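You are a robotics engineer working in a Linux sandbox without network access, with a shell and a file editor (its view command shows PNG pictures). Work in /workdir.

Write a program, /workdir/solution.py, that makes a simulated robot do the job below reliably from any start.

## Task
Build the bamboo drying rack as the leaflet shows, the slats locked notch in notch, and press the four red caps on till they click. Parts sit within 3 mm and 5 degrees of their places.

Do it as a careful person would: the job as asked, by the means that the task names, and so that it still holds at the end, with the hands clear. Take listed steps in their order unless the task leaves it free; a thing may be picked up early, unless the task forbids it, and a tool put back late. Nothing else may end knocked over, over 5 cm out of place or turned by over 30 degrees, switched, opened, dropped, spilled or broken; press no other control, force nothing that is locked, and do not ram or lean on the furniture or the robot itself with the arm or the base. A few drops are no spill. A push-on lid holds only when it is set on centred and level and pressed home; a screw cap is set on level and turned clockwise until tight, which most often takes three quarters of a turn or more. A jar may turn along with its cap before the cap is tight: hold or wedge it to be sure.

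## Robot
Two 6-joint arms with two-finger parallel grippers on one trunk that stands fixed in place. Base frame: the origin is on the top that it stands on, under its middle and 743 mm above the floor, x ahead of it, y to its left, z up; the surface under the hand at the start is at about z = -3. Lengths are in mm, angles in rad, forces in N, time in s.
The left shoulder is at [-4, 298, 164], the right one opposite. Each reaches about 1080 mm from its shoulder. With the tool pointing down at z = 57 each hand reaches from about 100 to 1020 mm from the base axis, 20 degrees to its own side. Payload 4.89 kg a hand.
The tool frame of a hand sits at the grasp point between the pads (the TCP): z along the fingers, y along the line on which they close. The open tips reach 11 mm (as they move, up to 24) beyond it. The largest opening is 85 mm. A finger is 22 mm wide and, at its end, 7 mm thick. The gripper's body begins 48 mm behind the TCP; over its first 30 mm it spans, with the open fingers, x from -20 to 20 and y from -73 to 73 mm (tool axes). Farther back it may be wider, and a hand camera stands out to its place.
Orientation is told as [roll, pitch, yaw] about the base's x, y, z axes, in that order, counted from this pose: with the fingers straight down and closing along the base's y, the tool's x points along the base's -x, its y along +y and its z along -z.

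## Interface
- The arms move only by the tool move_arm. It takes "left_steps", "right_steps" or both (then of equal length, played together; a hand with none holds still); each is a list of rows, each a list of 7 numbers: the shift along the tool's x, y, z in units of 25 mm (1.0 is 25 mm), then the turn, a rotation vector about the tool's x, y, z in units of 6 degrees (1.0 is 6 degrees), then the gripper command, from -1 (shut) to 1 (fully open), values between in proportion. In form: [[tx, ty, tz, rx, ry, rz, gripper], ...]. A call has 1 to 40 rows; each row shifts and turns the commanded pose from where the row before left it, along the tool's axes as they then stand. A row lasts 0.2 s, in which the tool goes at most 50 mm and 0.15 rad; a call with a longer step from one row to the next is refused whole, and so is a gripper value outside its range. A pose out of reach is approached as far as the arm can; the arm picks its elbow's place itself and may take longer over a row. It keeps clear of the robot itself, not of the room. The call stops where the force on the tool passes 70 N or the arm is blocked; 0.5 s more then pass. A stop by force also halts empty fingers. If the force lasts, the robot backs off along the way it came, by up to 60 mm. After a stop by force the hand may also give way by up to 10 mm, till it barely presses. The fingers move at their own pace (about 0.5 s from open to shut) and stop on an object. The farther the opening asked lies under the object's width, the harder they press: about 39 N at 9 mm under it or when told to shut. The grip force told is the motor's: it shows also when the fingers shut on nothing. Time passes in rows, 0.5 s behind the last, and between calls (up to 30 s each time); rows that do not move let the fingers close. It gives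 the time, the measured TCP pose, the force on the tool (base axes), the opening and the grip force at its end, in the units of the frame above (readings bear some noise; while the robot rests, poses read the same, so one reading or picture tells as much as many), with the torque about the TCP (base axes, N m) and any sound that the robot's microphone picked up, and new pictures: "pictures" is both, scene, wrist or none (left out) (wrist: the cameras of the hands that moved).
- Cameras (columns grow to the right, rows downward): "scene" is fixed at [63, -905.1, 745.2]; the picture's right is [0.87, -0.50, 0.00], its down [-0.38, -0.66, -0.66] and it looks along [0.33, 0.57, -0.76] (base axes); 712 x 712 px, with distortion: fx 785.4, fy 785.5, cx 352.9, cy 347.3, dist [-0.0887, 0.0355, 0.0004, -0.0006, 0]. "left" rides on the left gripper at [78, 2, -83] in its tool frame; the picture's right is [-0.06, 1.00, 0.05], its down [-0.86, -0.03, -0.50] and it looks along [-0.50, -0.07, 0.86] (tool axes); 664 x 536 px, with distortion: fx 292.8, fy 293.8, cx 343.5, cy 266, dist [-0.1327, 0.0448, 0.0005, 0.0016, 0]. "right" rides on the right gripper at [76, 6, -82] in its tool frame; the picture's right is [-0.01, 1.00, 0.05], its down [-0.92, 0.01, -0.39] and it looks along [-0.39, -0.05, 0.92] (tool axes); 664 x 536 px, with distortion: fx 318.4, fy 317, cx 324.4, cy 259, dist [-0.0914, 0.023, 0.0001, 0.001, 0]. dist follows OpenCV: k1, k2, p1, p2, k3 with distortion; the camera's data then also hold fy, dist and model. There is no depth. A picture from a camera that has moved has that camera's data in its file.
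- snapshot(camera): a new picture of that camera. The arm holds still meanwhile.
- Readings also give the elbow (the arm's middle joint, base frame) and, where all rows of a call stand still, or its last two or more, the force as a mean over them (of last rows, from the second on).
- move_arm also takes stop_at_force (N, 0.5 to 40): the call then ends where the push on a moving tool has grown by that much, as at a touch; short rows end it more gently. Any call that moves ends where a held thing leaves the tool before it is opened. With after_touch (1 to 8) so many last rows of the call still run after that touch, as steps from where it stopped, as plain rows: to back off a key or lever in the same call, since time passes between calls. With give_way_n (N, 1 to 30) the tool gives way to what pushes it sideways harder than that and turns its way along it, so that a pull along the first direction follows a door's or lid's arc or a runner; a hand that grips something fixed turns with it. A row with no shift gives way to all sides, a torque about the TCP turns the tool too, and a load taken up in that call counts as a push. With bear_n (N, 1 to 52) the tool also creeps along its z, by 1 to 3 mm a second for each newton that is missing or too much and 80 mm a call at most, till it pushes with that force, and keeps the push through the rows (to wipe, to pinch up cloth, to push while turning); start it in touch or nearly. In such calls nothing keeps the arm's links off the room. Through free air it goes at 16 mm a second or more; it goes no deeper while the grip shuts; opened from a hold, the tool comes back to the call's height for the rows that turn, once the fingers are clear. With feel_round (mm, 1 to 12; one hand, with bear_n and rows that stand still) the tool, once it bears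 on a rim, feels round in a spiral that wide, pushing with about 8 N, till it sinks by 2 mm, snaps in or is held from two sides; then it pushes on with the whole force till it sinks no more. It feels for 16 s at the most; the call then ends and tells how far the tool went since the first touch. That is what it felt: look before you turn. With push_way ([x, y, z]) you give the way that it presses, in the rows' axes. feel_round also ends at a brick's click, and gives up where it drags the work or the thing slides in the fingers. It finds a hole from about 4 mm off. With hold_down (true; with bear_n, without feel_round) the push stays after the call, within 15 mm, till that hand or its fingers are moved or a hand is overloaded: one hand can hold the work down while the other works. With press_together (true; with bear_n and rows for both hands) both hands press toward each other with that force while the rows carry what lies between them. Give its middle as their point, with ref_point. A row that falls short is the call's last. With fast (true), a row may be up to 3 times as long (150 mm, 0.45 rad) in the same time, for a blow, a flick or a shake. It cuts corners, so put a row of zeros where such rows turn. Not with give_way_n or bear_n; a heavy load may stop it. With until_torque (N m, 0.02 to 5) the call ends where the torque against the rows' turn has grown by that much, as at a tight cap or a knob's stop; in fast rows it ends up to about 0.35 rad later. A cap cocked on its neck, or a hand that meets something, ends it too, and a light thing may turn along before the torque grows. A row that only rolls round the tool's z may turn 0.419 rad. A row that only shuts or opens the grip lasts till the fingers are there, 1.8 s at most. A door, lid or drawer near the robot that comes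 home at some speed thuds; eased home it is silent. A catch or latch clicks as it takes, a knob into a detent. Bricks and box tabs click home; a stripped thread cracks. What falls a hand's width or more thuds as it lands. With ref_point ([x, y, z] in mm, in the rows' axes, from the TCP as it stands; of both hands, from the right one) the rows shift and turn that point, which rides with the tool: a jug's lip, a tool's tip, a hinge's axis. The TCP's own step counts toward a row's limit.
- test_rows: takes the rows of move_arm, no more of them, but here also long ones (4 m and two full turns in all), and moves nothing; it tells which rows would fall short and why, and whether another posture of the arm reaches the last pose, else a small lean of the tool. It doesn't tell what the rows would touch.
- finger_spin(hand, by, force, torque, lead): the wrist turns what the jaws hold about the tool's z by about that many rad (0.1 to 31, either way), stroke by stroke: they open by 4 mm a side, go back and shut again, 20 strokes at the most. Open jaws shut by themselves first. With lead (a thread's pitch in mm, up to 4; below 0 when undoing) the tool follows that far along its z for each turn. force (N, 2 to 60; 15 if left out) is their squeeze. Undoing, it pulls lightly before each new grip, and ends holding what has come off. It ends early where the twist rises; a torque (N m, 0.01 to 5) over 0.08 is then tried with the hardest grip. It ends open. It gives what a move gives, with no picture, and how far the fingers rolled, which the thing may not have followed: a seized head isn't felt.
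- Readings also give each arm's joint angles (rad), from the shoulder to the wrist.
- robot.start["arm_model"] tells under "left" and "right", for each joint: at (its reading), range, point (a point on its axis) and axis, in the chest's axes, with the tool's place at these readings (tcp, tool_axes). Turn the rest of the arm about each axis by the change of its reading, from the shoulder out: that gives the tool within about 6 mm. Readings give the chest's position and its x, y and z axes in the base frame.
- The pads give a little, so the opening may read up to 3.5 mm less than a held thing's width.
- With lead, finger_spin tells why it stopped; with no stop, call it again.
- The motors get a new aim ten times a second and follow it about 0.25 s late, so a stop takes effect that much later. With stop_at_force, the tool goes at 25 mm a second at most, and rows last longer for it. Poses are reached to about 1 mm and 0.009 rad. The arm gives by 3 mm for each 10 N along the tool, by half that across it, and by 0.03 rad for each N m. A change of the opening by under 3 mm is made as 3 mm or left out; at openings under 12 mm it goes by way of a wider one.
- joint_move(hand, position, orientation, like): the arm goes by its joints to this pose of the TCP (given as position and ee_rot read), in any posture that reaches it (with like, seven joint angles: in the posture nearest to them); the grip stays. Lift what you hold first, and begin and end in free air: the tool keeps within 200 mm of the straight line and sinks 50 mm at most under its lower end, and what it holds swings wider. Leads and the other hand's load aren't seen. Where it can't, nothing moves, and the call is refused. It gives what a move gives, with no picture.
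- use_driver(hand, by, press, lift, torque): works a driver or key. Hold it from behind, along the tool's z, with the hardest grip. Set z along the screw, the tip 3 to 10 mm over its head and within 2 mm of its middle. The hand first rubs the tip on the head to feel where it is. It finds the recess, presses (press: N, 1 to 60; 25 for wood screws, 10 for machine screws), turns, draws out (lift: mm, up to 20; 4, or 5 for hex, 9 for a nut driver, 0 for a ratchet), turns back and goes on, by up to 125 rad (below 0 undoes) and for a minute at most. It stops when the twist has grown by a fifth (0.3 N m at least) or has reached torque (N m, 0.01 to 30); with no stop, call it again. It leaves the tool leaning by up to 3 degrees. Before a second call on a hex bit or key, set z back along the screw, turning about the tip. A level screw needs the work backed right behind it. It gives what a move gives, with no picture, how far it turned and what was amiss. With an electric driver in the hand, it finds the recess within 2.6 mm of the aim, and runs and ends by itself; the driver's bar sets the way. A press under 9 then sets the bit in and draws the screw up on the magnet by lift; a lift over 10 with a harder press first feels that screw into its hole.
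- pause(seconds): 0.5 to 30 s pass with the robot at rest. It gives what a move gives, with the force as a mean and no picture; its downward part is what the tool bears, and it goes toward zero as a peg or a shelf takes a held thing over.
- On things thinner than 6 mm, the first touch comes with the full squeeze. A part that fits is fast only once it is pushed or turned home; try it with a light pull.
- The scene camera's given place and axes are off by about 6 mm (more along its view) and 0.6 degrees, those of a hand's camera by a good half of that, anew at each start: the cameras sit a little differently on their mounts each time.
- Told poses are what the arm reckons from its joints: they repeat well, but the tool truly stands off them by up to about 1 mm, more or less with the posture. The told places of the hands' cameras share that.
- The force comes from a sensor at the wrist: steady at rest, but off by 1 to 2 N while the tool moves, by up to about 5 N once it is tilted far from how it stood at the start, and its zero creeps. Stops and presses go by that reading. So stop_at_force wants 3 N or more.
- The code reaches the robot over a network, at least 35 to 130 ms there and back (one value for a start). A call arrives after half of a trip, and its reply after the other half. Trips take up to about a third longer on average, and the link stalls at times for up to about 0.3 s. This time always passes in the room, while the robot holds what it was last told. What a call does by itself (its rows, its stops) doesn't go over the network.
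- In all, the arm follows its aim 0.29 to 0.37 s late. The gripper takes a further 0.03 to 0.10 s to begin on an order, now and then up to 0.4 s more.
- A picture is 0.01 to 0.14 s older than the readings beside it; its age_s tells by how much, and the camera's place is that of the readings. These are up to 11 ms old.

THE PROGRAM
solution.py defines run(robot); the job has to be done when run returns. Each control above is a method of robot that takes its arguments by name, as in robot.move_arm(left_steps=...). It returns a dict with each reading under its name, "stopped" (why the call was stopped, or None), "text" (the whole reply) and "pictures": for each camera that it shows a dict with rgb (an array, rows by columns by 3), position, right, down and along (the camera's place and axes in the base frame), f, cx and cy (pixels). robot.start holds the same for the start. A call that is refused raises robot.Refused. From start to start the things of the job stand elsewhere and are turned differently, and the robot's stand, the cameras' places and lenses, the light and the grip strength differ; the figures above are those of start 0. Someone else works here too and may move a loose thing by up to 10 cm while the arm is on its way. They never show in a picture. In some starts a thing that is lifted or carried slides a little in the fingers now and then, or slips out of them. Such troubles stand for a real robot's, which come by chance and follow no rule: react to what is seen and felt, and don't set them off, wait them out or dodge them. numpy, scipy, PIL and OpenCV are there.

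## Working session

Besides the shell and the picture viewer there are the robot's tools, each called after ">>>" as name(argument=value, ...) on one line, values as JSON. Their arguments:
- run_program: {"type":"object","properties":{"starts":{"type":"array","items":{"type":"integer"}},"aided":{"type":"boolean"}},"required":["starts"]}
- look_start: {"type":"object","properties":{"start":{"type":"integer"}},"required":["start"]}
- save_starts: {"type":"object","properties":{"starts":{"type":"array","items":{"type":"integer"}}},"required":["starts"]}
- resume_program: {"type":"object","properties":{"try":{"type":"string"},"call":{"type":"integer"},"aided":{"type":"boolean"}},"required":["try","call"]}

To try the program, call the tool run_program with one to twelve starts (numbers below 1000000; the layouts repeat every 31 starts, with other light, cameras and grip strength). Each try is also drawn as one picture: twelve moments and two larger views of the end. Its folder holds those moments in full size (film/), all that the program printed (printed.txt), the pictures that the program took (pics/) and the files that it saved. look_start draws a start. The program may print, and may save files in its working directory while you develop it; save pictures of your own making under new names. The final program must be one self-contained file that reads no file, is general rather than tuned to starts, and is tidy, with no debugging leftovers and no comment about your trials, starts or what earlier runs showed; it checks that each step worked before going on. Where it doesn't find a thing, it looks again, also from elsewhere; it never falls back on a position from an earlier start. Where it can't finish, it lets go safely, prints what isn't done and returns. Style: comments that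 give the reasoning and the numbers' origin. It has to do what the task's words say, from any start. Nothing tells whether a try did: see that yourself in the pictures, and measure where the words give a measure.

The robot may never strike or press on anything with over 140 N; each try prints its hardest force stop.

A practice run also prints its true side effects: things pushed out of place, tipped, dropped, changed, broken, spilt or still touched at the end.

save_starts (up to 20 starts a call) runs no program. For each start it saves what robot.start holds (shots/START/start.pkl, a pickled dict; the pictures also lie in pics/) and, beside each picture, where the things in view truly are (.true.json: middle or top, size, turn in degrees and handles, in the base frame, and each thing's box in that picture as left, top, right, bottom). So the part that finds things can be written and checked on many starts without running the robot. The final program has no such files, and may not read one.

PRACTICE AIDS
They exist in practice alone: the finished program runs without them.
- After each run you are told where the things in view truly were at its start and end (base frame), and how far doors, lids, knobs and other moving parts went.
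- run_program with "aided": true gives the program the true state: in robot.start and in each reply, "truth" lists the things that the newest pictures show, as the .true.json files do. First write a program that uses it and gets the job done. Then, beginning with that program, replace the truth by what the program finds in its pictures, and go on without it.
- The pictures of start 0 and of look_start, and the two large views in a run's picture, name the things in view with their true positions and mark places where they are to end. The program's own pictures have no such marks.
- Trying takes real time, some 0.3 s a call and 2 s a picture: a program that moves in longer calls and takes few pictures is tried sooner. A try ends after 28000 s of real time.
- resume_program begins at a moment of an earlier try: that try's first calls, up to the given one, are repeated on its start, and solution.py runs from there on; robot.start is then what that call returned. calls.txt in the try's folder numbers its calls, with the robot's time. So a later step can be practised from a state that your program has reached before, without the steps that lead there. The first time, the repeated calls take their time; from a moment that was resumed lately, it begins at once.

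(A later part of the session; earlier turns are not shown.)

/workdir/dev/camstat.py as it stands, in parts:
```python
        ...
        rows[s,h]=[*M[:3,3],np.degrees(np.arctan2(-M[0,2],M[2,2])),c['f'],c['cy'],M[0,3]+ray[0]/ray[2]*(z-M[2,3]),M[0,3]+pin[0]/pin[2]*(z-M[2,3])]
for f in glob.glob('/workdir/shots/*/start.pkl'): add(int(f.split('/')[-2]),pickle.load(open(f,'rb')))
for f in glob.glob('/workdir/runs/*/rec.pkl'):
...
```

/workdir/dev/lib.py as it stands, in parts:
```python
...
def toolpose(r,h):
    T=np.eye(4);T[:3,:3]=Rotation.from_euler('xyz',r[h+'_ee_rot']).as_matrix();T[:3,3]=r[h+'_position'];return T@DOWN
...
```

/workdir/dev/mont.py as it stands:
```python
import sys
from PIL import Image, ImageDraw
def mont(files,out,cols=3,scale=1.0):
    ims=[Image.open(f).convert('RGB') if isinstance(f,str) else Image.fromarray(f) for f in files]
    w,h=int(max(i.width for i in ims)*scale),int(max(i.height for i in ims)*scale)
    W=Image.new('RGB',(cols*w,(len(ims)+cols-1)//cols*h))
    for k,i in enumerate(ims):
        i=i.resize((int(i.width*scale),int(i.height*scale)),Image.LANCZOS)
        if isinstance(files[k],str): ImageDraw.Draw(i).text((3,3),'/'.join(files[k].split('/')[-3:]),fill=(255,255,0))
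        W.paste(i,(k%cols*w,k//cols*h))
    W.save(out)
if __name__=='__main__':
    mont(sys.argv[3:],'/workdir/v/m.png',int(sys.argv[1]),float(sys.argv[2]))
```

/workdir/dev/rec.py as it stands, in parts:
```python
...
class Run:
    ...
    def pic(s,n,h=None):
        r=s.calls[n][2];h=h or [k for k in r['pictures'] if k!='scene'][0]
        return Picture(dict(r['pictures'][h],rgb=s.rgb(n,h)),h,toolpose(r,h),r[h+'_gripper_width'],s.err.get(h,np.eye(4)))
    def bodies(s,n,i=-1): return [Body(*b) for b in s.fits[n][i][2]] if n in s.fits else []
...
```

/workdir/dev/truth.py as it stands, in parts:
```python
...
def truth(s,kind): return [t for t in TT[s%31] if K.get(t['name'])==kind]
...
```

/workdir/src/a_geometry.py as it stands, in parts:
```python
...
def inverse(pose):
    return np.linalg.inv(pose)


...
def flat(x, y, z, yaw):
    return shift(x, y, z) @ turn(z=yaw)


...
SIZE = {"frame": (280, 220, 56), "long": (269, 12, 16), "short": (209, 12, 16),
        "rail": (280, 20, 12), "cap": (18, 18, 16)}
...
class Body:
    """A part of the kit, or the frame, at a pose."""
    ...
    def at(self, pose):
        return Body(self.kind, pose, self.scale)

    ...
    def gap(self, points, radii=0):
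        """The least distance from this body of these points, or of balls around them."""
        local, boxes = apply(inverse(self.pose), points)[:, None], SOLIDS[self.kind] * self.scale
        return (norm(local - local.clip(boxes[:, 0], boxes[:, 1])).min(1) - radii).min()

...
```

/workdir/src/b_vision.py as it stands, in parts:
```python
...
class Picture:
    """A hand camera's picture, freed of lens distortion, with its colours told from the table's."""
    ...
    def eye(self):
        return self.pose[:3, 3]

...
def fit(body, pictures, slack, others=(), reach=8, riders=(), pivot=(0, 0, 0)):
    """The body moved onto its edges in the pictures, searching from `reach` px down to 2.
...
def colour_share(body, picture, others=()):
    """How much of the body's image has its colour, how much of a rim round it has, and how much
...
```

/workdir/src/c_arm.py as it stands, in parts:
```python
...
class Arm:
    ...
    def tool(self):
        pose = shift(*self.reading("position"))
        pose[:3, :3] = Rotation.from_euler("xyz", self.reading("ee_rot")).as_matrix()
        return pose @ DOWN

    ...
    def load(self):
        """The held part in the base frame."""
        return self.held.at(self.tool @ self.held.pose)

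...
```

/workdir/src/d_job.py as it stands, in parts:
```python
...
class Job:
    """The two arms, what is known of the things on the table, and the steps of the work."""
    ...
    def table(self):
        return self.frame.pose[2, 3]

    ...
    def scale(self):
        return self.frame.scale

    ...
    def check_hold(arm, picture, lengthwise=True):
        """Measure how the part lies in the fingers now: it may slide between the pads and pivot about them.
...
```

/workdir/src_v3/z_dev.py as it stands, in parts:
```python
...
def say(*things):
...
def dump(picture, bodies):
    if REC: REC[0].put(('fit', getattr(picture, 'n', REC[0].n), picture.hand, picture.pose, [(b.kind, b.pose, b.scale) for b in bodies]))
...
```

>>> run_program(starts=[1019,1021,30,403,181,1022], aided=true)

```text
start 1019: the program ran to its end; ended at 768 s after 321 calls; force stops 0; side effects: none; picture: runs/026_start1019/film.png
truly, at the start (base frame, mm): rack frame middle [322.0, 91.0, 20.0], turned -84.0 degrees; long slat middle [389.0, -80.0, -1.0], turned 10.0 degrees; short slat middle [391.0, -265.0, -1.0], turned 9.0 degrees; long slat middle [331.0, -149.0, -1.0], turned 8.0 degrees; short slat middle [401.0, -294.0, -1.0], turned 10.0 degrees; long slat middle [406.0, -176.0, -1.0], turned 10.0 degrees; short slat middle [377.0, -343.0, -1.0], turned 17.0 degrees; long slat middle [462.0, -199.0, -1.0], turned 13.0 degrees; short slat middle [424.0, -388.0, -1.0], turned 5.0 degrees; top rail middle [376.0, 338.0, -4.0], turned 9.0 degrees; top rail middle [325.0, 286.0, -4.0], turned 7.0 degrees; peg cap middle [457.0, 158.0, -1.0], turned -87.0 degrees; peg cap middle [492.0, -25.0, -1.0], turned 154.0 degrees; peg cap middle [482.0, 81.0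, -1.0], turned 87.0 degrees; peg cap middle [484.0, 46.0, -1.0], turned 114.0 degrees; leaflet middle [627.0, 85.0, 123.0], turned -82.0 degrees
truly, at the end (base frame, mm): rack frame middle [286.0, 97.0, 20.0], turned -84.0 degrees; long slat middle [349.0, 104.0, 11.0], turned 96.0 degrees; short slat middle [295.0, 18.0, 17.0], turned 6.0 degrees; long slat middle [307.0, 99.0, 11.0], turned 96.0 degrees; short slat middle [289.0, 71.0, 17.0], turned 6.0 degrees; long slat middle [266.0, 95.0, 11.0], turned 96.0 degrees; short slat middle [283.0, 123.0, 17.0], turned 6.0 degrees; long slat middle [224.0, 90.0, 11.0], turned 96.0 degrees; short slat middle [278.0, 175.0, 17.0], turned 6.0 degrees; top rail middle [181.0, 86.0, 32.0], turned -84.0 degrees; top rail middle [391.0, 108.0, 32.0], turned -84.0 degrees; peg cap middle [377.0, 236.0, 47.0], turned -35.0 degrees; peg cap middle [405.0, -19.0, 47.0], turned 118.0 degrees; peg cap middle [168.0, 213.0, 47.0], turned -102.0 degrees; peg cap middle [196.0, -41.0, 47.0], turned -58.0 degrees
The rack is built and its four caps are pressed on.

start 1021: the program ran to its end; ended at 778 s after 310 calls; force stops 0; side effects: none; picture: runs/026_start1021/film.png
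truly, at the start (base frame, mm): rack frame middle [285.0, -24.0, 25.0], turned -81.0 degrees; long slat middle [411.0, -175.0, 6.0], turned 14.0 degrees; short slat middle [385.0, -385.0, 6.0], turned 4.0 degrees; long slat middle [427.0, -247.0, 6.0], turned -1.0 degrees; short slat middle [442.0, -415.0, 6.0], turned 8.0 degrees; long slat middle [394.0, -277.0, 6.0], turned -3.0 degrees; short slat middle [432.0, -481.0, 6.0], turned 17.0 degrees; long slat middle [320.0, -358.0, 6.0], turned 12.0 degrees; short slat middle [339.0, -544.0, 6.0], turned -162.0 degrees; top rail middle [185.0, 184.0, 4.0], turned 12.0 degrees; top rail middle [328.0, 179.0, 4.0], turned 14.0 degrees; peg cap middle [433.0, 96.0, 6.0], turned 53.0 degrees; peg cap middle [491.0, 11.0, 6.0], turned 105.0 degrees; peg cap middle [472.0, 86.0, 6.0], turned 52.0 degrees; peg cap middle [571.0, -344.0, 6.0], turned 33.0 degrees; leaflet middle [631.0, -34.0, 131.0], turned -80.0 degrees
truly, at the end (base frame, mm): rack frame middle [286.0, -22.0, 25.0], turned -81.0 degrees; long slat middle [342.0, -13.0, 17.0], turned 99.0 degrees; short slat middle [298.0, -91.0, 23.0], turned 10.0 degrees; long slat middle [305.0, -19.0, 17.0], turned 99.0 degrees; short slat middle [291.0, -45.0, 23.0], turned 9.0 degrees; long slat middle [268.0, -25.0, 17.0], turned 99.0 degrees; short slat middle [283.0, 1.0, 23.0], turned 10.0 degrees; long slat middle [232.0, -31.0, 17.0], turned -81.0 degrees; short slat middle [275.0, 47.0, 23.0], turned -171.0 degrees; top rail middle [195.0, -37.0, 36.0], turned -81.0 degrees; top rail middle [378.0, -7.0, 36.0], turned -81.0 degrees; peg cap middle [213.0, -149.0, 49.0], turned -54.0 degrees; peg cap middle [396.0, -119.0, 49.0], turned 59.0 degrees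; peg cap middle [360.0, 104.0, 49.0], turned 108.0 degrees; peg cap middle [176.0, 74.0, 49.0], turned 162.0 degrees
The rack is built and its four caps are pressed on.

start 30: the program ran to its end; ended at 962 s after 386 calls; force stops 0; side effects: none; picture: runs/026_start30/film.png
truly, at the start (base frame, mm): rack frame middle [301.0, 36.0, 25.0], turned -177.0 degrees; long slat middle [330.0, -130.0, 4.0], turned -2.0 degrees; short slat middle [266.0, -291.0, 4.0], turned -3.0 degrees; long slat middle [364.0, -171.0, 4.0], turned -6.0 degrees; short slat middle [365.0, -355.0, 4.0], turned 2.0 degrees; long slat middle [342.0, -222.0, 4.0], turned -3.0 degrees; short slat middle [312.0, -400.0, 4.0], turned 5.0 degrees; long slat middle [360.0, -260.0, 4.0], turned -6.0 degrees; short slat middle [388.0, -459.0, 4.0], turned -10.0 degrees; top rail middle [381.0, 289.0, 2.0], turned -5.0 degrees; top rail middle [245.0, 248.0, 2.0], turned -2.0 degrees; peg cap middle [514.0, 141.0, 4.0], turned -153.0 degrees; peg cap middle [457.0, -102.0, 4.0], turned 50.0 degrees; peg cap middle [479.0, 11.0, 4.0], turned 103.0 degrees; peg cap middle [496.0, -39.0, 4.0], turned -154.0 degrees; leaflet middle [635.0, -34.0, 128.0], turned -96.0 degrees
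truly, at the end (base frame, mm): rack frame middle [301.0, 35.0, 25.0], turned -177.0 degrees; long slat middle [304.0, -28.0, 17.0], turned 3.0 degrees; short slat middle [328.0, 37.0, 23.0], turned 93.0 degrees; long slat middle [302.0, 14.0, 17.0], turned 3.0 degrees; short slat middle [221.0, 31.0, 23.0], turned 93.0 degrees; long slat middle [299.0, 57.0, 17.0], turned 3.0 degrees; short slat middle [274.0, 34.0, 23.0], turned -87.0 degrees; long slat middle [297.0, 99.0, 17.0], turned 3.0 degrees; short slat middle [381.0, 40.0, 23.0], turned 93.0 degrees; top rail middle [295.0, 142.0, 38.0], turned 3.0 degrees; top rail middle [307.0, -71.0, 38.0], turned -177.0 degrees; peg cap middle [425.0, 149.0, 54.0], turned -124.0 degrees; peg cap middle [177.0, -78.0, 54.0], turned -89.0 degrees; peg cap middle [165.0, 135.0, 54.0], turned -98.0 degrees; peg cap middle [437.0, -64.0, 54.0], turned 175.0 degrees; lid middle [426.0, -740.0, 446.0], turned -86.0 degrees
long slat: the part isn't where it was
The rack is built and its four caps are pressed on.

start 403: the program ran to its end; ended at 898 s after 374 calls; force stops 0; side effects: none; picture: runs/026_start403/film.png
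truly, at the start (base frame, mm): rack frame middle [280.0, -171.0, 24.0], turned -2.0 degrees; long slat middle [385.0, -307.0, 5.0], turned 6.0 degrees; short slat middle [355.0, -639.0, 5.0], turned 7.0 degrees; long slat middle [403.0, -341.0, 5.0], turned 9.0 degrees; short slat middle [462.0, -501.0, 5.0], turned 1.0 degrees; long slat middle [422.0, -383.0, 5.0], turned -174.0 degrees; short slat middle [396.0, -554.0, 5.0], turned 6.0 degrees; long slat middle [411.0, -581.0, 5.0], turned -174.0 degrees; short slat middle [292.0, 28.0, 5.0], turned 8.0 degrees; top rail middle [269.0, 101.0, 3.0], turned 3.0 degrees; top rail middle [379.0, -460.0, 3.0], turned 12.0 degrees; peg cap middle [468.0, -6.0, 5.0], turned 154.0 degrees; peg cap middle [451.0, 73.0, 5.0], turned -23.0 degrees; peg cap middle [489.0, -167.0, 5.0], turned 97.0 degrees; peg cap middle [456.0, -182.0, 5.0], turned -144.0 degrees; leaflet middle [631.0, -142.0, 130.0], turned -82.0 degrees
truly, at the end (base frame, mm): rack frame middle [280.0, -171.0, 24.0], turned -2.0 degrees; long slat middle [283.0, -114.0, 16.0], turned -2.0 degrees; short slat middle [209.0, -169.0, 22.0], turned 88.0 degrees; long slat middle [281.0, -152.0, 16.0], turned -2.0 degrees; short slat middle [305.0, -173.0, 22.0], turned 88.0 degrees; long slat middle [280.0, -190.0, 16.0], turned 178.0 degrees; short slat middle [256.0, -170.0, 22.0], turned 88.0 degrees; long slat middle [278.0, -229.0, 16.0], turned -2.0 degrees; short slat middle [352.0, -174.0, 22.0], turned 88.0 degrees; top rail middle [284.0, -76.0, 35.0], turned -2.0 degrees; top rail middle [277.0, -267.0, 35.0], turned -2.0 degrees; peg cap middle [401.0, -80.0, 49.0], turned -174.0 degrees; peg cap middle [168.0, -71.0, 49.0], turned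 126.0 degrees; peg cap middle [160.0, -262.0, 49.0], turned 109.0 degrees; peg cap middle [393.0, -271.0, 49.0], turned -179.0 degrees
long slat: the part isn't where it was
The rack is built and its four caps are pressed on.

start 181: the program ran to its end; ended at 1031 s after 426 calls; force stops 0; side effects: none; picture: runs/026_start181/film.png
truly, at the start (base frame, mm): rack frame middle [320.0, 7.0, 27.0], turned -92.0 degrees; long slat middle [321.0, -169.0, 6.0], turned -2.0 degrees; short slat middle [223.0, -356.0, 6.0], turned -1.0 degrees; long slat middle [266.0, -225.0, 6.0], turned 175.0 degrees; short slat middle [294.0, -407.0, 6.0], turned -7.0 degrees; long slat middle [275.0, -276.0, 6.0], turned -5.0 degrees; short slat middle [361.0, -453.0, 6.0], turned -1.0 degrees; long slat middle [210.0, -320.0, 6.0], turned -3.0 degrees; short slat middle [254.0, -492.0, 6.0], turned -2.0 degrees; top rail middle [364.0, 250.0, 4.0], turned -4.0 degrees; top rail middle [382.0, 202.0, 4.0], turned 0.0 degrees; peg cap middle [486.0, 105.0, 6.0], turned 143.0 degrees; peg cap middle [479.0, 20.0, 6.0], turned 94.0 degrees; peg cap middle [442.0, -255.0, 6.0], turned 174.0 degrees; peg cap middle [464.0, -76.0, 6.0], turned -174.0 degrees; leaflet middle [595.0, -64.0, 130.0], turned -95.0 degrees
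truly, at the end (base frame, mm): rack frame middle [321.0, 7.0, 27.0], turned -92.0 degrees; long slat middle [343.0, 7.0, 19.0], turned 88.0 degrees; short slat middle [320.0, -19.0, 25.0], turned -2.0 degrees; long slat middle [386.0, 4.0, 19.0], turned -92.0 degrees; short slat middle [323.0, 34.0, 25.0], turned -2.0 degrees; long slat middle [300.0, 8.0, 19.0], turned 88.0 degrees; short slat middle [318.0, -73.0, 25.0], turned -2.0 degrees; long slat middle [257.0, 11.0, 19.0], turned -93.0 degrees; short slat middle [325.0, 88.0, 25.0], turned -2.0 degrees; top rail middle [214.0, 12.0, 40.0], turned -92.0 degrees; top rail middle [429.0, 3.0, 40.0], turned -92.0 degrees; peg cap middle [434.0, 134.0, 56.0], turned -173.0 degrees; peg cap middle [219.0, 143.0, 56.0], turned -147.0 degrees; peg cap middle [208.0, -119.0, 56.0], turned 49.0 degrees; peg cap middle [423.0, -128.0, 56.0], turned 144.0 degrees; pink food colour bottle middle [377.0, -707.0, 404.0], turned -95.0 degrees
short slat: the part isn't where it was
The rack is built and its four caps are pressed on.

start 1022: the program ran to its end; ended at 862 s after 350 calls; force stops 0; side effects: none; picture: runs/026_start1022/film.png
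truly, at the start (base frame, mm): rack frame middle [301.0, 36.0, 25.0], turned -177.0 degrees; long slat middle [330.0, -130.0, 4.0], turned -2.0 degrees; short slat middle [266.0, -291.0, 4.0], turned -3.0 degrees; long slat middle [364.0, -171.0, 4.0], turned -6.0 degrees; short slat middle [365.0, -355.0, 4.0], turned 2.0 degrees; long slat middle [342.0, -222.0, 4.0], turned -3.0 degrees; short slat middle [312.0, -400.0, 4.0], turned 5.0 degrees; long slat middle [360.0, -260.0, 4.0], turned -6.0 degrees; short slat middle [388.0, -459.0, 4.0], turned -10.0 degrees; top rail middle [381.0, 289.0, 2.0], turned -5.0 degrees; top rail middle [245.0, 248.0, 2.0], turned -2.0 degrees; peg cap middle [514.0, 141.0, 4.0], turned -153.0 degrees; peg cap middle [457.0, -102.0, 4.0], turned 50.0 degrees; peg cap middle [479.0, 11.0, 4.0], turned 103.0 degrees; peg cap middle [496.0, -39.0, 4.0], turned -154.0 degrees; leaflet middle [635.0, -34.0, 128.0], turned -96.0 degrees
truly, at the end (base frame, mm): rack frame middle [301.0, 35.0, 25.0], turned -177.0 degrees; long slat middle [304.0, -29.0, 17.0], turned 3.0 degrees; short slat middle [328.0, 36.0, 23.0], turned 93.0 degrees; long slat middle [302.0, 14.0, 17.0], turned 3.0 degrees; short slat middle [221.0, 31.0, 23.0], turned 93.0 degrees; long slat middle [300.0, 57.0, 17.0], turned 3.0 degrees; short slat middle [274.0, 33.0, 23.0], turned -87.0 degrees; long slat middle [297.0, 99.0, 17.0], turned 3.0 degrees; short slat middle [380.0, 39.0, 23.0], turned 93.0 degrees; top rail middle [296.0, 141.0, 38.0], turned 3.0 degrees; top rail middle [306.0, -72.0, 38.0], turned -177.0 degrees; peg cap middle [425.0, 148.0, 54.0], turned -125.0 degrees; peg cap middle [176.0, -78.0, 54.0], turned -86.0 degrees;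 peg cap middle [165.0, 135.0, 54.0], turned -101.0 degrees; peg cap middle [436.0, -65.0, 54.0], turned 177.0 degrees; empty pink food colour bottle middle [426.0, -740.0, 402.0], turned -86.0 degrees
The rack is built and its four caps are pressed on.
```

```bash
cd /workdir && cat > dev/caps.py <<'E'
import glob,re,sys
for d in sorted(glob.glob(f'/workdir/runs/{sys.argv[1]}*')):
    L=open(d+'/say.txt').read().split('\n'); kind=None; out=[]; ins=[]
    for l in L:
        m=re.match(r'#\d+ (long|short|rail|cap) (left|right)',l)
        if m: kind=m.group(1)
        m=re.match(r'#\d+\s+(proud|pressed|pushed|inserted) (\S+) \[\S+ \S+ (\S+)\]',l)
        if m and kind=='cap': out.append({'proud':'=','pressed':'P','pushed':'p','inserted':'| '}[m.group(1)]+'%.1f'%float(m.group(2))+('/%.0f'%float(m.group(3)) if m.group(1)=='pushed' else ''))
        elif m and m.group(1)=='inserted' and float(m.group(2))>2.5: ins.append(kind+m.group(2))
        if 'snap' in l: out.append('*')
    print(d.split('start')[1],' '.join(out),ins)
E
python3 dev/caps.py 026; for s in 30 403 181; do grep -B3 "TROUBLE" runs/026_start$s/say.txt | cut -c1-150; grep -A12 TROUBLE runs/026_start$s/say.txt | grep inspected | cut -c1-100; done
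cd dev; python3 - <<'E'
from rec import *
import json
R=Run('026_start1021'); r=R.calls[0][2]; p0=R.pic(0,'right'); mount=inverse(p0.tool)@p0.told
grey=R.pic(min(n for n,c in R.calls.items() if n and 'right' in c[2].get('pictures',{})),'right').grey
n=[n for n in R.fits if len(R.bodies(n,0))>1 and R.bodies(n,0)[1].kind=='short' and R.calls[n][2]['right_gripper_width']<14][0]
held=R.bodies(n,0)[1]; held=held.at(inverse(R.pic(n).tool)@held.pose)
for k in(153,175,258):
    c=json.load(open(f'/workdir/runs/024_start1021/pics/{k}_right.json')); c['rgb']=np.array(Image.open(f'/workdir/runs/024_start1021/pics/{k}_right.png').convert('RGB'))
    T=np.eye(4);T[:3]=np.c_[c['right'],c['down'],c['along'],c['position']]; tool=T@inverse(mount)
    class A: pass
    a=A(); a.held=held; a.tool=tool; a.load=held.at(tool@held.pose); a.opening=11.
    try: Job.check_hold(a,Picture(c,'right',tool,11,R.err['right'],grey))
    except Trouble as t: print(k,'->',t)
E
```

```text
1019 | 5.5 * p-0.2/16 =0.2 | 4.6 * p0.2/14 =0.3 | 3.9 * p0.2/13 =0.6 | 3.9 * p-0.7/16 =0.4 []
1021 | 3.7 * p-2.0/15 =0.2 | 3.7 * p-2.3/15 =0.3 | 4.5 * p-1.5/15 =0.4 | 4.3 * p0.0/14 =0.6 ['short3.50', 'short3.86']
1022 | 3.8 * p-0.0/15 =0.4 | 3.0 * p-0.1/15 =0.4 | 3.8 * p0.1/16 =0.3 | 5.2 * p-1.4/13 =0.6 []
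181 | 3.5 * p-1.1/15 =1.7 | 3.7 * p-0.3/14 =1.4 | 4.7 * p-0.7/14 =0.7 | 4.0 * p-0.3/13 =0.6 []
30 | 4.0 * p-2.6/13 =0.3 | 3.5 * p-1.6/15 =0.7 | 3.8 * p-1.2/13 =0.3 | 3.9 * p-1.1/15 =0.6 []
403 | 4.0 * p-0.7/16 =1.9 | 5.2 * p-0.3/14 =1.7 | 7.2 * | -2.2 p-2.5/16 =-0.1 | 4.4 * p-0.7/16 =1.6 []
#63 long right [364.0 -171.7] -5.84 3.07 0.00 146.45
#64   part [-0.2 0.1 0.0 -0.0 0.0 -0.3] 1.00 (1.00 0.00 0.95) 0.18
#65   part [-2.1 -0.2 -0.0 0.0 -0.0 2.4] 0.42 (0.14 0.49 0.62) 2.05
#65 TROUBLE the part isn't where it was
#98   inspected 5 long [276.0 -150.8 10.6] 1.36 -> [277.5 -151.1 4.8] 0 [0.0 -0.0] [91, 91, 34, 58, 
#91 long right [423.1 -382.7] 6.29 -2.13 0.00 232.08
#92   part [0.1 0.1 0.1 -0.0 -0.1 -0.6] 1.00 (0.99 0.00 1.00) 0.18
#93   part [0.0 0.0 0.0 0.0 0.0 -0.0] 0.00 (0.00 0.00 0.76) 3.00
#93 TROUBLE the part isn't where it was
#130   inspected 5 long [366.2 -309.2 7.6] 1.36 -> [367.8 -308.8 5.1] 0 [0.0 -0.0] [91, 92, 37, 44, 
#149 short right [362.2 -454.6] -0.99 -2.49 0.00 36.51
#150   part [-0.7 0.7 0.0 -0.0 -0.1 0.7] 1.00 (0.98 0.00 1.00) 0.37
#151   part [-0.4 0.0 -0.0 -0.0 -0.0 12.3] 0.20 (0.23 0.47 0.81) 0.29
#151 TROUBLE the part isn't where it was
#186   inspected 5 short [294.6 -443.8 9.7] 1.35 -> [299.5 -443.3 6.1] 0 [0.0 0.0] [94, 95, 49, 59, 
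#0   held [-0.2 0.0 -0.4 0.0 -1.0 2.3] 1.00 [0.2 0.1 1.2 3.0 39.6 2.3] 11.00 3
175 -> the part doesn't lie in the fingers as it was taken
#0   held [0.7 -0.1 -0.3 0.0 6.9 -0.2] 1.00 [0.2 0.1 1.1 3.0 33.9 1.9] 11.00 3
```

>>> save_starts(starts=[500,501,502,503,504,505,506,507,508,509,510,511,512,513,514,515,516,517,518,519])

```text
shots/500: start.pkl, pics/000_scene.true.json, pics/000_right.true.json, pics/000_left.true.json
shots/501: start.pkl, pics/000_scene.true.json, pics/000_right.true.json, pics/000_left.true.json
shots/502: start.pkl, pics/000_scene.true.json, pics/000_right.true.json, pics/000_left.true.json
shots/503: start.pkl, pics/000_scene.true.json, pics/000_right.true.json, pics/000_left.true.json
shots/504: start.pkl, pics/000_scene.true.json, pics/000_right.true.json, pics/000_left.true.json
shots/505: start.pkl, pics/000_scene.true.json, pics/000_right.true.json, pics/000_left.true.json
shots/506: start.pkl, pics/000_scene.true.json, pics/000_right.true.json, pics/000_left.true.json
shots/507: start.pkl, pics/000_scene.true.json, pics/000_right.true.json, pics/000_left.true.json
shots/508: start.pkl, pics/000_scene.true.json, pics/000_right.true.json, pics/000_left.true.json
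shots/509: start.pkl, pics/000_scene.true.json, pics/000_right.true.json, pics/000_left.true.json
shots/510: start.pkl, pics/000_scene.true.json, pics/000_right.true.json, pics/000_left.true.json
shots/511: start.pkl, pics/000_scene.true.json, pics/000_right.true.json, pics/000_left.true.json
shots/512: start.pkl, pics/000_scene.true.json, pics/000_right.true.json, pics/000_left.true.json
shots/513: start.pkl, pics/000_scene.true.json, pics/000_right.true.json, pics/000_left.true.json
shots/514: start.pkl, pics/000_scene.true.json, pics/000_right.true.json, pics/000_left.true.json
shots/515: start.pkl, pics/000_scene.true.json, pics/000_right.true.json, pics/000_left.true.json
shots/516: start.pkl, pics/000_scene.true.json, pics/000_right.true.json, pics/000_left.true.json
shots/517: start.pkl, pics/000_scene.true.json, pics/000_right.true.json, pics/000_left.true.json
shots/518: start.pkl, pics/000_scene.true.json, pics/000_right.true.json, pics/000_left.true.json
shots/519: start.pkl, pics/000_scene.true.json, pics/000_right.true.json, pics/000_left.true.json
```

>>> save_starts(starts=[520,521,522,523,524,525,526,527,528,529,530,531,532,533,534,535,536,537,538,539])

```text
shots/520: start.pkl, pics/000_scene.true.json, pics/000_right.true.json, pics/000_left.true.json
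shots/521: start.pkl, pics/000_scene.true.json, pics/000_right.true.json, pics/000_left.true.json
shots/522: start.pkl, pics/000_scene.true.json, pics/000_right.true.json, pics/000_left.true.json
shots/523: start.pkl, pics/000_scene.true.json, pics/000_right.true.json, pics/000_left.true.json
shots/524: start.pkl, pics/000_scene.true.json, pics/000_right.true.json, pics/000_left.true.json
shots/525: start.pkl, pics/000_scene.true.json, pics/000_right.true.json, pics/000_left.true.json
shots/526: start.pkl, pics/000_scene.true.json, pics/000_right.true.json, pics/000_left.true.json
shots/527: start.pkl, pics/000_scene.true.json, pics/000_right.true.json, pics/000_left.true.json
shots/528: start.pkl, pics/000_scene.true.json, pics/000_right.true.json, pics/000_left.true.json
shots/529: start.pkl, pics/000_scene.true.json, pics/000_right.true.json, pics/000_left.true.json
shots/530: start.pkl, pics/000_scene.true.json, pics/000_right.true.json, pics/000_left.true.json
shots/531: start.pkl, pics/000_scene.true.json, pics/000_right.true.json, pics/000_left.true.json
shots/532: start.pkl, pics/000_scene.true.json, pics/000_right.true.json, pics/000_left.true.json
shots/533: start.pkl, pics/000_scene.true.json, pics/000_right.true.json, pics/000_left.true.json
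shots/534: start.pkl, pics/000_scene.true.json, pics/000_right.true.json, pics/000_left.true.json
shots/535: start.pkl, pics/000_scene.true.json, pics/000_right.true.json, pics/000_left.true.json
shots/536: start.pkl, pics/000_scene.true.json, pics/000_right.true.json, pics/000_left.true.json
shots/537: start.pkl, pics/000_scene.true.json, pics/000_right.true.json, pics/000_left.true.json
shots/538: start.pkl, pics/000_scene.true.json, pics/000_right.true.json, pics/000_left.true.json
shots/539: start.pkl, pics/000_scene.true.json, pics/000_right.true.json, pics/000_left.true.json
```

>>> save_starts(starts=[540,541,542,543,544,545,546,547,548,549,550,551,552,553,554,555,556,557,558,559])

```text
shots/540: start.pkl, pics/000_scene.true.json, pics/000_right.true.json, pics/000_left.true.json
shots/541: start.pkl, pics/000_scene.true.json, pics/000_right.true.json, pics/000_left.true.json
shots/542: start.pkl, pics/000_scene.true.json, pics/000_right.true.json, pics/000_left.true.json
shots/543: start.pkl, pics/000_scene.true.json, pics/000_right.true.json, pics/000_left.true.json
shots/544: start.pkl, pics/000_scene.true.json, pics/000_right.true.json, pics/000_left.true.json
shots/545: start.pkl, pics/000_scene.true.json, pics/000_right.true.json, pics/000_left.true.json
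shots/546: start.pkl, pics/000_scene.true.json, pics/000_right.true.json, pics/000_left.true.json
shots/547: start.pkl, pics/000_scene.true.json, pics/000_right.true.json, pics/000_left.true.json
shots/548: start.pkl, pics/000_scene.true.json, pics/000_right.true.json, pics/000_left.true.json
shots/549: start.pkl, pics/000_scene.true.json, pics/000_right.true.json, pics/000_left.true.json
shots/550: start.pkl, pics/000_scene.true.json, pics/000_right.true.json, pics/000_left.true.json
shots/551: start.pkl, pics/000_scene.true.json, pics/000_right.true.json, pics/000_left.true.json
shots/552: start.pkl, pics/000_scene.true.json, pics/000_right.true.json, pics/000_left.true.json
shots/553: start.pkl, pics/000_scene.true.json, pics/000_right.true.json, pics/000_left.true.json
shots/554: start.pkl, pics/000_scene.true.json, pics/000_right.true.json, pics/000_left.true.json
shots/555: start.pkl, pics/000_scene.true.json, pics/000_right.true.json, pics/000_left.true.json
shots/556: start.pkl, pics/000_scene.true.json, pics/000_right.true.json, pics/000_left.true.json
shots/557: start.pkl, pics/000_scene.true.json, pics/000_right.true.json, pics/000_left.true.json
shots/558: start.pkl, pics/000_scene.true.json, pics/000_right.true.json, pics/000_left.true.json
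shots/559: start.pkl, pics/000_scene.true.json, pics/000_right.true.json, pics/000_left.true.json
```

>>> save_starts(starts=[560,561,562,563,564,565,566,567,568,569,570,571,572,573,574,575,576,577,578,579])

```text
shots/560: start.pkl, pics/000_scene.true.json, pics/000_right.true.json, pics/000_left.true.json
shots/561: start.pkl, pics/000_scene.true.json, pics/000_right.true.json, pics/000_left.true.json
shots/562: start.pkl, pics/000_scene.true.json, pics/000_right.true.json, pics/000_left.true.json
shots/563: start.pkl, pics/000_scene.true.json, pics/000_right.true.json, pics/000_left.true.json
shots/564: start.pkl, pics/000_scene.true.json, pics/000_right.true.json, pics/000_left.true.json
shots/565: start.pkl, pics/000_scene.true.json, pics/000_right.true.json, pics/000_left.true.json
shots/566: start.pkl, pics/000_scene.true.json, pics/000_right.true.json, pics/000_left.true.json
shots/567: start.pkl, pics/000_scene.true.json, pics/000_right.true.json, pics/000_left.true.json
shots/568: start.pkl, pics/000_scene.true.json, pics/000_right.true.json, pics/000_left.true.json
shots/569: start.pkl, pics/000_scene.true.json, pics/000_right.true.json, pics/000_left.true.json
shots/570: start.pkl, pics/000_scene.true.json, pics/000_right.true.json, pics/000_left.true.json
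shots/571: start.pkl, pics/000_scene.true.json, pics/000_right.true.json, pics/000_left.true.json
shots/572: start.pkl, pics/000_scene.true.json, pics/000_right.true.json, pics/000_left.true.json
shots/573: start.pkl, 
shots/574: start.pkl, pics/000_scene.true.json, pics/000_right.true.json, pics/000_left.true.json
shots/575: start.pkl, pics/000_scene.true.json, pics/000_right.true.json, pics/000_left.true.json
shots/576: start.pkl, pics/000_scene.true.json, pics/000_right.true.json, pics/000_left.true.json
shots/577: start.pkl, pics/000_scene.true.json, pics/000_right.true.json, pics/000_left.true.json
shots/578: start.pkl, pics/000_scene.true.json, pics/000_right.true.json, pics/000_left.true.json
shots/579: start.pkl, pics/000_scene.true.json, pics/000_right.true.json, pics/000_left.true.json
```

```bash
cd /workdir && cat dev/truth.py | head -30; python3 -c "
import json;t=json.load(open('shots/400/pics/000_left.true.json'));print(type(t), (t if isinstance(t,list) else list(t.items()))[:1])" | cut -c1-500; sed -n 12,30p dev/lib.py | grep "^def"
```

```text
import json,pickle,glob,numpy as np,os
def build():
    TT={}
    for s in range(31):
        T=[]
        def add(t):
            if 'centre' in t and not any(u['name']==t['name'] and np.linalg.norm(np.subtract(u['centre'],t['centre']))<5 for u in T): T.append(t)
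        for c in('scene','left','right'):
            for t in json.load(open(f'/workdir/shots/{s}/pics/000_{c}.true.json'))['things']: add(t)
        for d in glob.glob('/workdir/runs/00[67]_*'):
            if int(d.split('start')[1])%31==s:
                for r in pickle.load(open(d+'/log.pkl','rb')):
                    for t in r['truth']: add(t)
        TT[s]=T
    pickle.dump(TT,open('/workdir/dev/truth.pkl','wb'))
if not os.path.exists('/workdir/dev/truth.pkl'): build()
TT=pickle.load(open('/workdir/dev/truth.pkl','rb'))
K={'rack frame':'frame','long slat':'long','short slat':'short','top rail':'rail','peg cap':'cap','leaflet':'leaflet'}
def truth(s,kind): return [t for t in TT[s%31] if K.get(t['name'])==kind]
def scale(s): return truth(s,'frame')[0]['size'][0]/280
def table(s): return truth(s,'frame')[0]['foot_top_z'][0]
<class 'dict'> [('time_s', 0.0)]
def show(ims,cols=2,scale=1): mont(ims,'/workdir/v/m.png',cols,scale)
def sn(d): return int(d.rstrip('/').split('start')[1])
```

```bash
cd /workdir && ls -laR shots/573 | head -20; python3 - <<'E'
import pickle
try:
    r=pickle.load(open('/workdir/shots/573/start.pkl','rb'))
    print(list(r)); print({k:list(v) for k,v in r['pictures'].items()}); print(r['text'][-600:])
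except Exception as e: print('ERR',repr(e))
E
```

```text
shots/573:
total 3588
drwxr-xr-x   3 agent agent    4096 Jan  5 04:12 .
drwxr-xr-x 134 agent agent    4096 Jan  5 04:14 ..
drwxr-xr-x   2 agent agent    4096 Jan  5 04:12 pics
-rw-r--r--   1 agent agent 3661193 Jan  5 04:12 start.pkl

shots/573/pics:
total 1556
drwxr-xr-x 2 agent agent   4096 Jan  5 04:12 .
drwxr-xr-x 3 agent agent   4096 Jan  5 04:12 ..
-rw-r--r-- 1 agent agent    273 Jan  1  1970 000_left.json
-rw-r--r-- 1 agent agent 391653 Jan  1  1970 000_left.png
-rw-r--r-- 1 agent agent    276 Jan  1  1970 000_right.json
-rw-r--r-- 1 agent agent 531347 Jan  1  1970 000_right.png
-rw-r--r-- 1 agent agent    273 Jan  1  1970 000_scene.json
-rw-r--r-- 1 agent agent 643719 Jan  1  1970 000_scene.png
['stopped', 'text', 't', 'left_position', 'left_ee_rot', 'left_force', 'left_ft_torque', 'left_gripper_width', 'left_grasp_force', 'left_joint angles', 'left_elbow', 'right_position', 'right_ee_rot', 'right_force', 'right_ft_torque', 'right_gripper_width', 'right_grasp_force', 'right_joint angles', 'right_elbow', 'chest position', 'chest axes', 'pictures', 'arm_model']
{'scene': ['position', 'right', 'down', 'along', 'f', 'cx', 'cy', 'fy', 'dist', 'model', 'age_s', 'rgb'], 'right': ['position', 'right', 'down', 'along', 'f', 'cx', 'cy', 'fy', 'dist', 'model', 'age_s', 'rgb'], 'left': ['position', 'right', 'down', 'along', 'f', 'cx', 'cy', 'fy', 'dist', 'model', 'age_s', 'rgb']}
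left_force: [0.0, 0.0, 0.0]
left_ft_torque: [0.0, 0.0, 0.0]
left_gripper_width: 85.1
left_grasp_force: 0.0
left_joint angles: [0.098, 0.176, 0.0, 1.623, 1.799, 1.571, 0.098]
left_elbow: [133.9, 406.0, 582.0]
right_position: [578.1, -288.2, 306.4]
right_ee_rot: [0.002, 0.0, 0.0]
right_force: [0.0, 0.0, 0.0]
right_ft_torque: [0.0, 0.0, 0.0]
right_gripper_width: 85.1
right_grasp_force: 0.1
right_joint angles: [-0.005, 0.065, 0.0, 1.607, 1.672, 1.569, -0.005]
right_elbow: [86.9, -412.9, 588.0]
chest position: [0.1, -0.2, 164.1]
chest axes: [[1.0, -0.0001, 0.0], [0.0001, 1.0, 0.0], [0.0, 0.0, 1.0]]
```

```bash
cd /workdir && cat > dev/screen.py <<'E'
from lib import *
rows={}
for f in glob.glob('/workdir/shots/*/start.pkl'):
    s=int(f.split('/')[-2])
    try: r=pickle.load(open(f,'rb')); r['pictures']['left']
    except Exception as e: print(s,'unreadable',repr(e)); continue
    sc,tb=TR.scale(s),TR.table(s)
    B=[Body(k,flat(*t['centre'][:2],tb,np.radians(t['yaw'])),sc) for k in SIZE for t in TR.truth(s,k)]
    for h in('left','right'):
        c=r['pictures'][h]; p=Picture(c,h,toolpose(r,h),85,np.eye(4)); M=inverse(p.tool)@p.told
        g=np.float32(c['rgb']).mean(2)
        d=dict(f=c['f'],tilt=np.degrees(np.arctan2(-M[0,2],M[2,2])),pan=np.degrees(M[1,2]),y=M[1,3],bright=np.median(g[:350]),
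               noise=np.median(abs(cv2.Laplacian(g,-1))),red=p.grey[0],yel=p.grey[1])
        for k in SIZE:
            v=[]
            for b in B:
                if b.kind==k:
                    ins,rim,view=colour_share(b,p,[o for o in B if o is not b])
                    if view>0.7:
                        q=fit(b,[p],[8,8,1,.001,.001,.03],[o for o in B if o is not b and o.gap(np.linspace(*b.ends,9))<40])
                        if q.match>0.6: v.append(colour_share(q,p,[o for o in B if o is not b])[0])
            if v: d['c_'+k]=np.median(v)
        rows[s,h]=d
pickle.dump(rows,open('/tmp/screen.pkl','wb'))
for k in sorted({k for d in rows.values() for k in d}):
    v=sorted((d[k],f'{s}{h[0]}') for (s,h),d in rows.items() if k in d)
    fmt=lambda L:' '.join(f'{n}:{x:.3g}' for x,n in L)
    print(f'{k:8s} n={len(v)} low {fmt(v[:5])} | med {v[len(v)//2][0]:.3g} | high {fmt(v[-4:]) if k[:2]!="c_" else ""}')
E
cd dev && timeout 560 python3 screen.py
```

```text
bright   n=264 low 558r:60 27r:64 507r:67.7 31r:69.3 514r:72 | med 103 | high 557l:162 408l:169 402l:169 400l:180
c_cap    n=241 low 6r:0.646 521r:0.662 525r:0.674 403r:0.676 522r:0.678 | med 0.849 | high 
c_frame  n=26 low 519r:0.845 543r:0.894 535r:0.914 410r:0.919 501r:0.925 | med 0.963 | high 
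c_long   n=108 low 13r:0.113 571r:0.129 23r:0.263 31r:0.304 522r:0.311 | med 0.95 | high 
c_rail   n=56 low 558r:0.22 23r:0.687 408l:0.689 501r:0.715 15l:0.739 | med 0.922 | high 
c_short  n=105 low 571r:0.359 522r:0.448 417r:0.548 510r:0.7 23r:0.707 | med 0.917 | high 
f        n=264 low 547l:277 578l:278 514r:279 507l:282 572r:283 | med 333 | high 509l:399 26r:401 528r:401 571l:425
noise    n=264 low 418r:1.67 573l:1.67 555r:1.67 576l:1.67 546l:1.67 | med 3 | high 405r:5.67 550r:5.67 520r:5.67 410l:6
pan      n=264 low 0l:-4.1 573r:-4.04 20l:-3.94 521l:-3.9 501l:-3.87 | med -0.122 | high 409r:3.87 518r:3.92 501r:3.92 529r:4.04
red      n=264 low 506l:-0.115 518l:-0.0825 415l:-0.0716 536r:-0.0713 15l:-0.0635 | med 0.0385 | high 23r:0.17 510r:0.175 31r:0.194 13r:0.246
tilt     n=264 low 542r:20.4 527r:20.5 534l:20.6 570r:20.6 522r:20.8 | med 26.1 | high 30l:30.3 14r:30.5 512l:30.6 543l:30.6
y        n=264 low 3l:-5.8 409l:-5.8 521l:-5.6 538l:-5.5 552r:-5.5 | med 0.675 | high 532r:6.7 574r:6.74 418r:6.74 12r:6.78
yel      n=264 low 554r:-0.0659 565l:-0.0486 502r:-0.039 403l:-0.0374 8l:-0.0367 | med 0.106 | high 416r:0.318 31r:0.336 558r:0.342 417r:0.561
```

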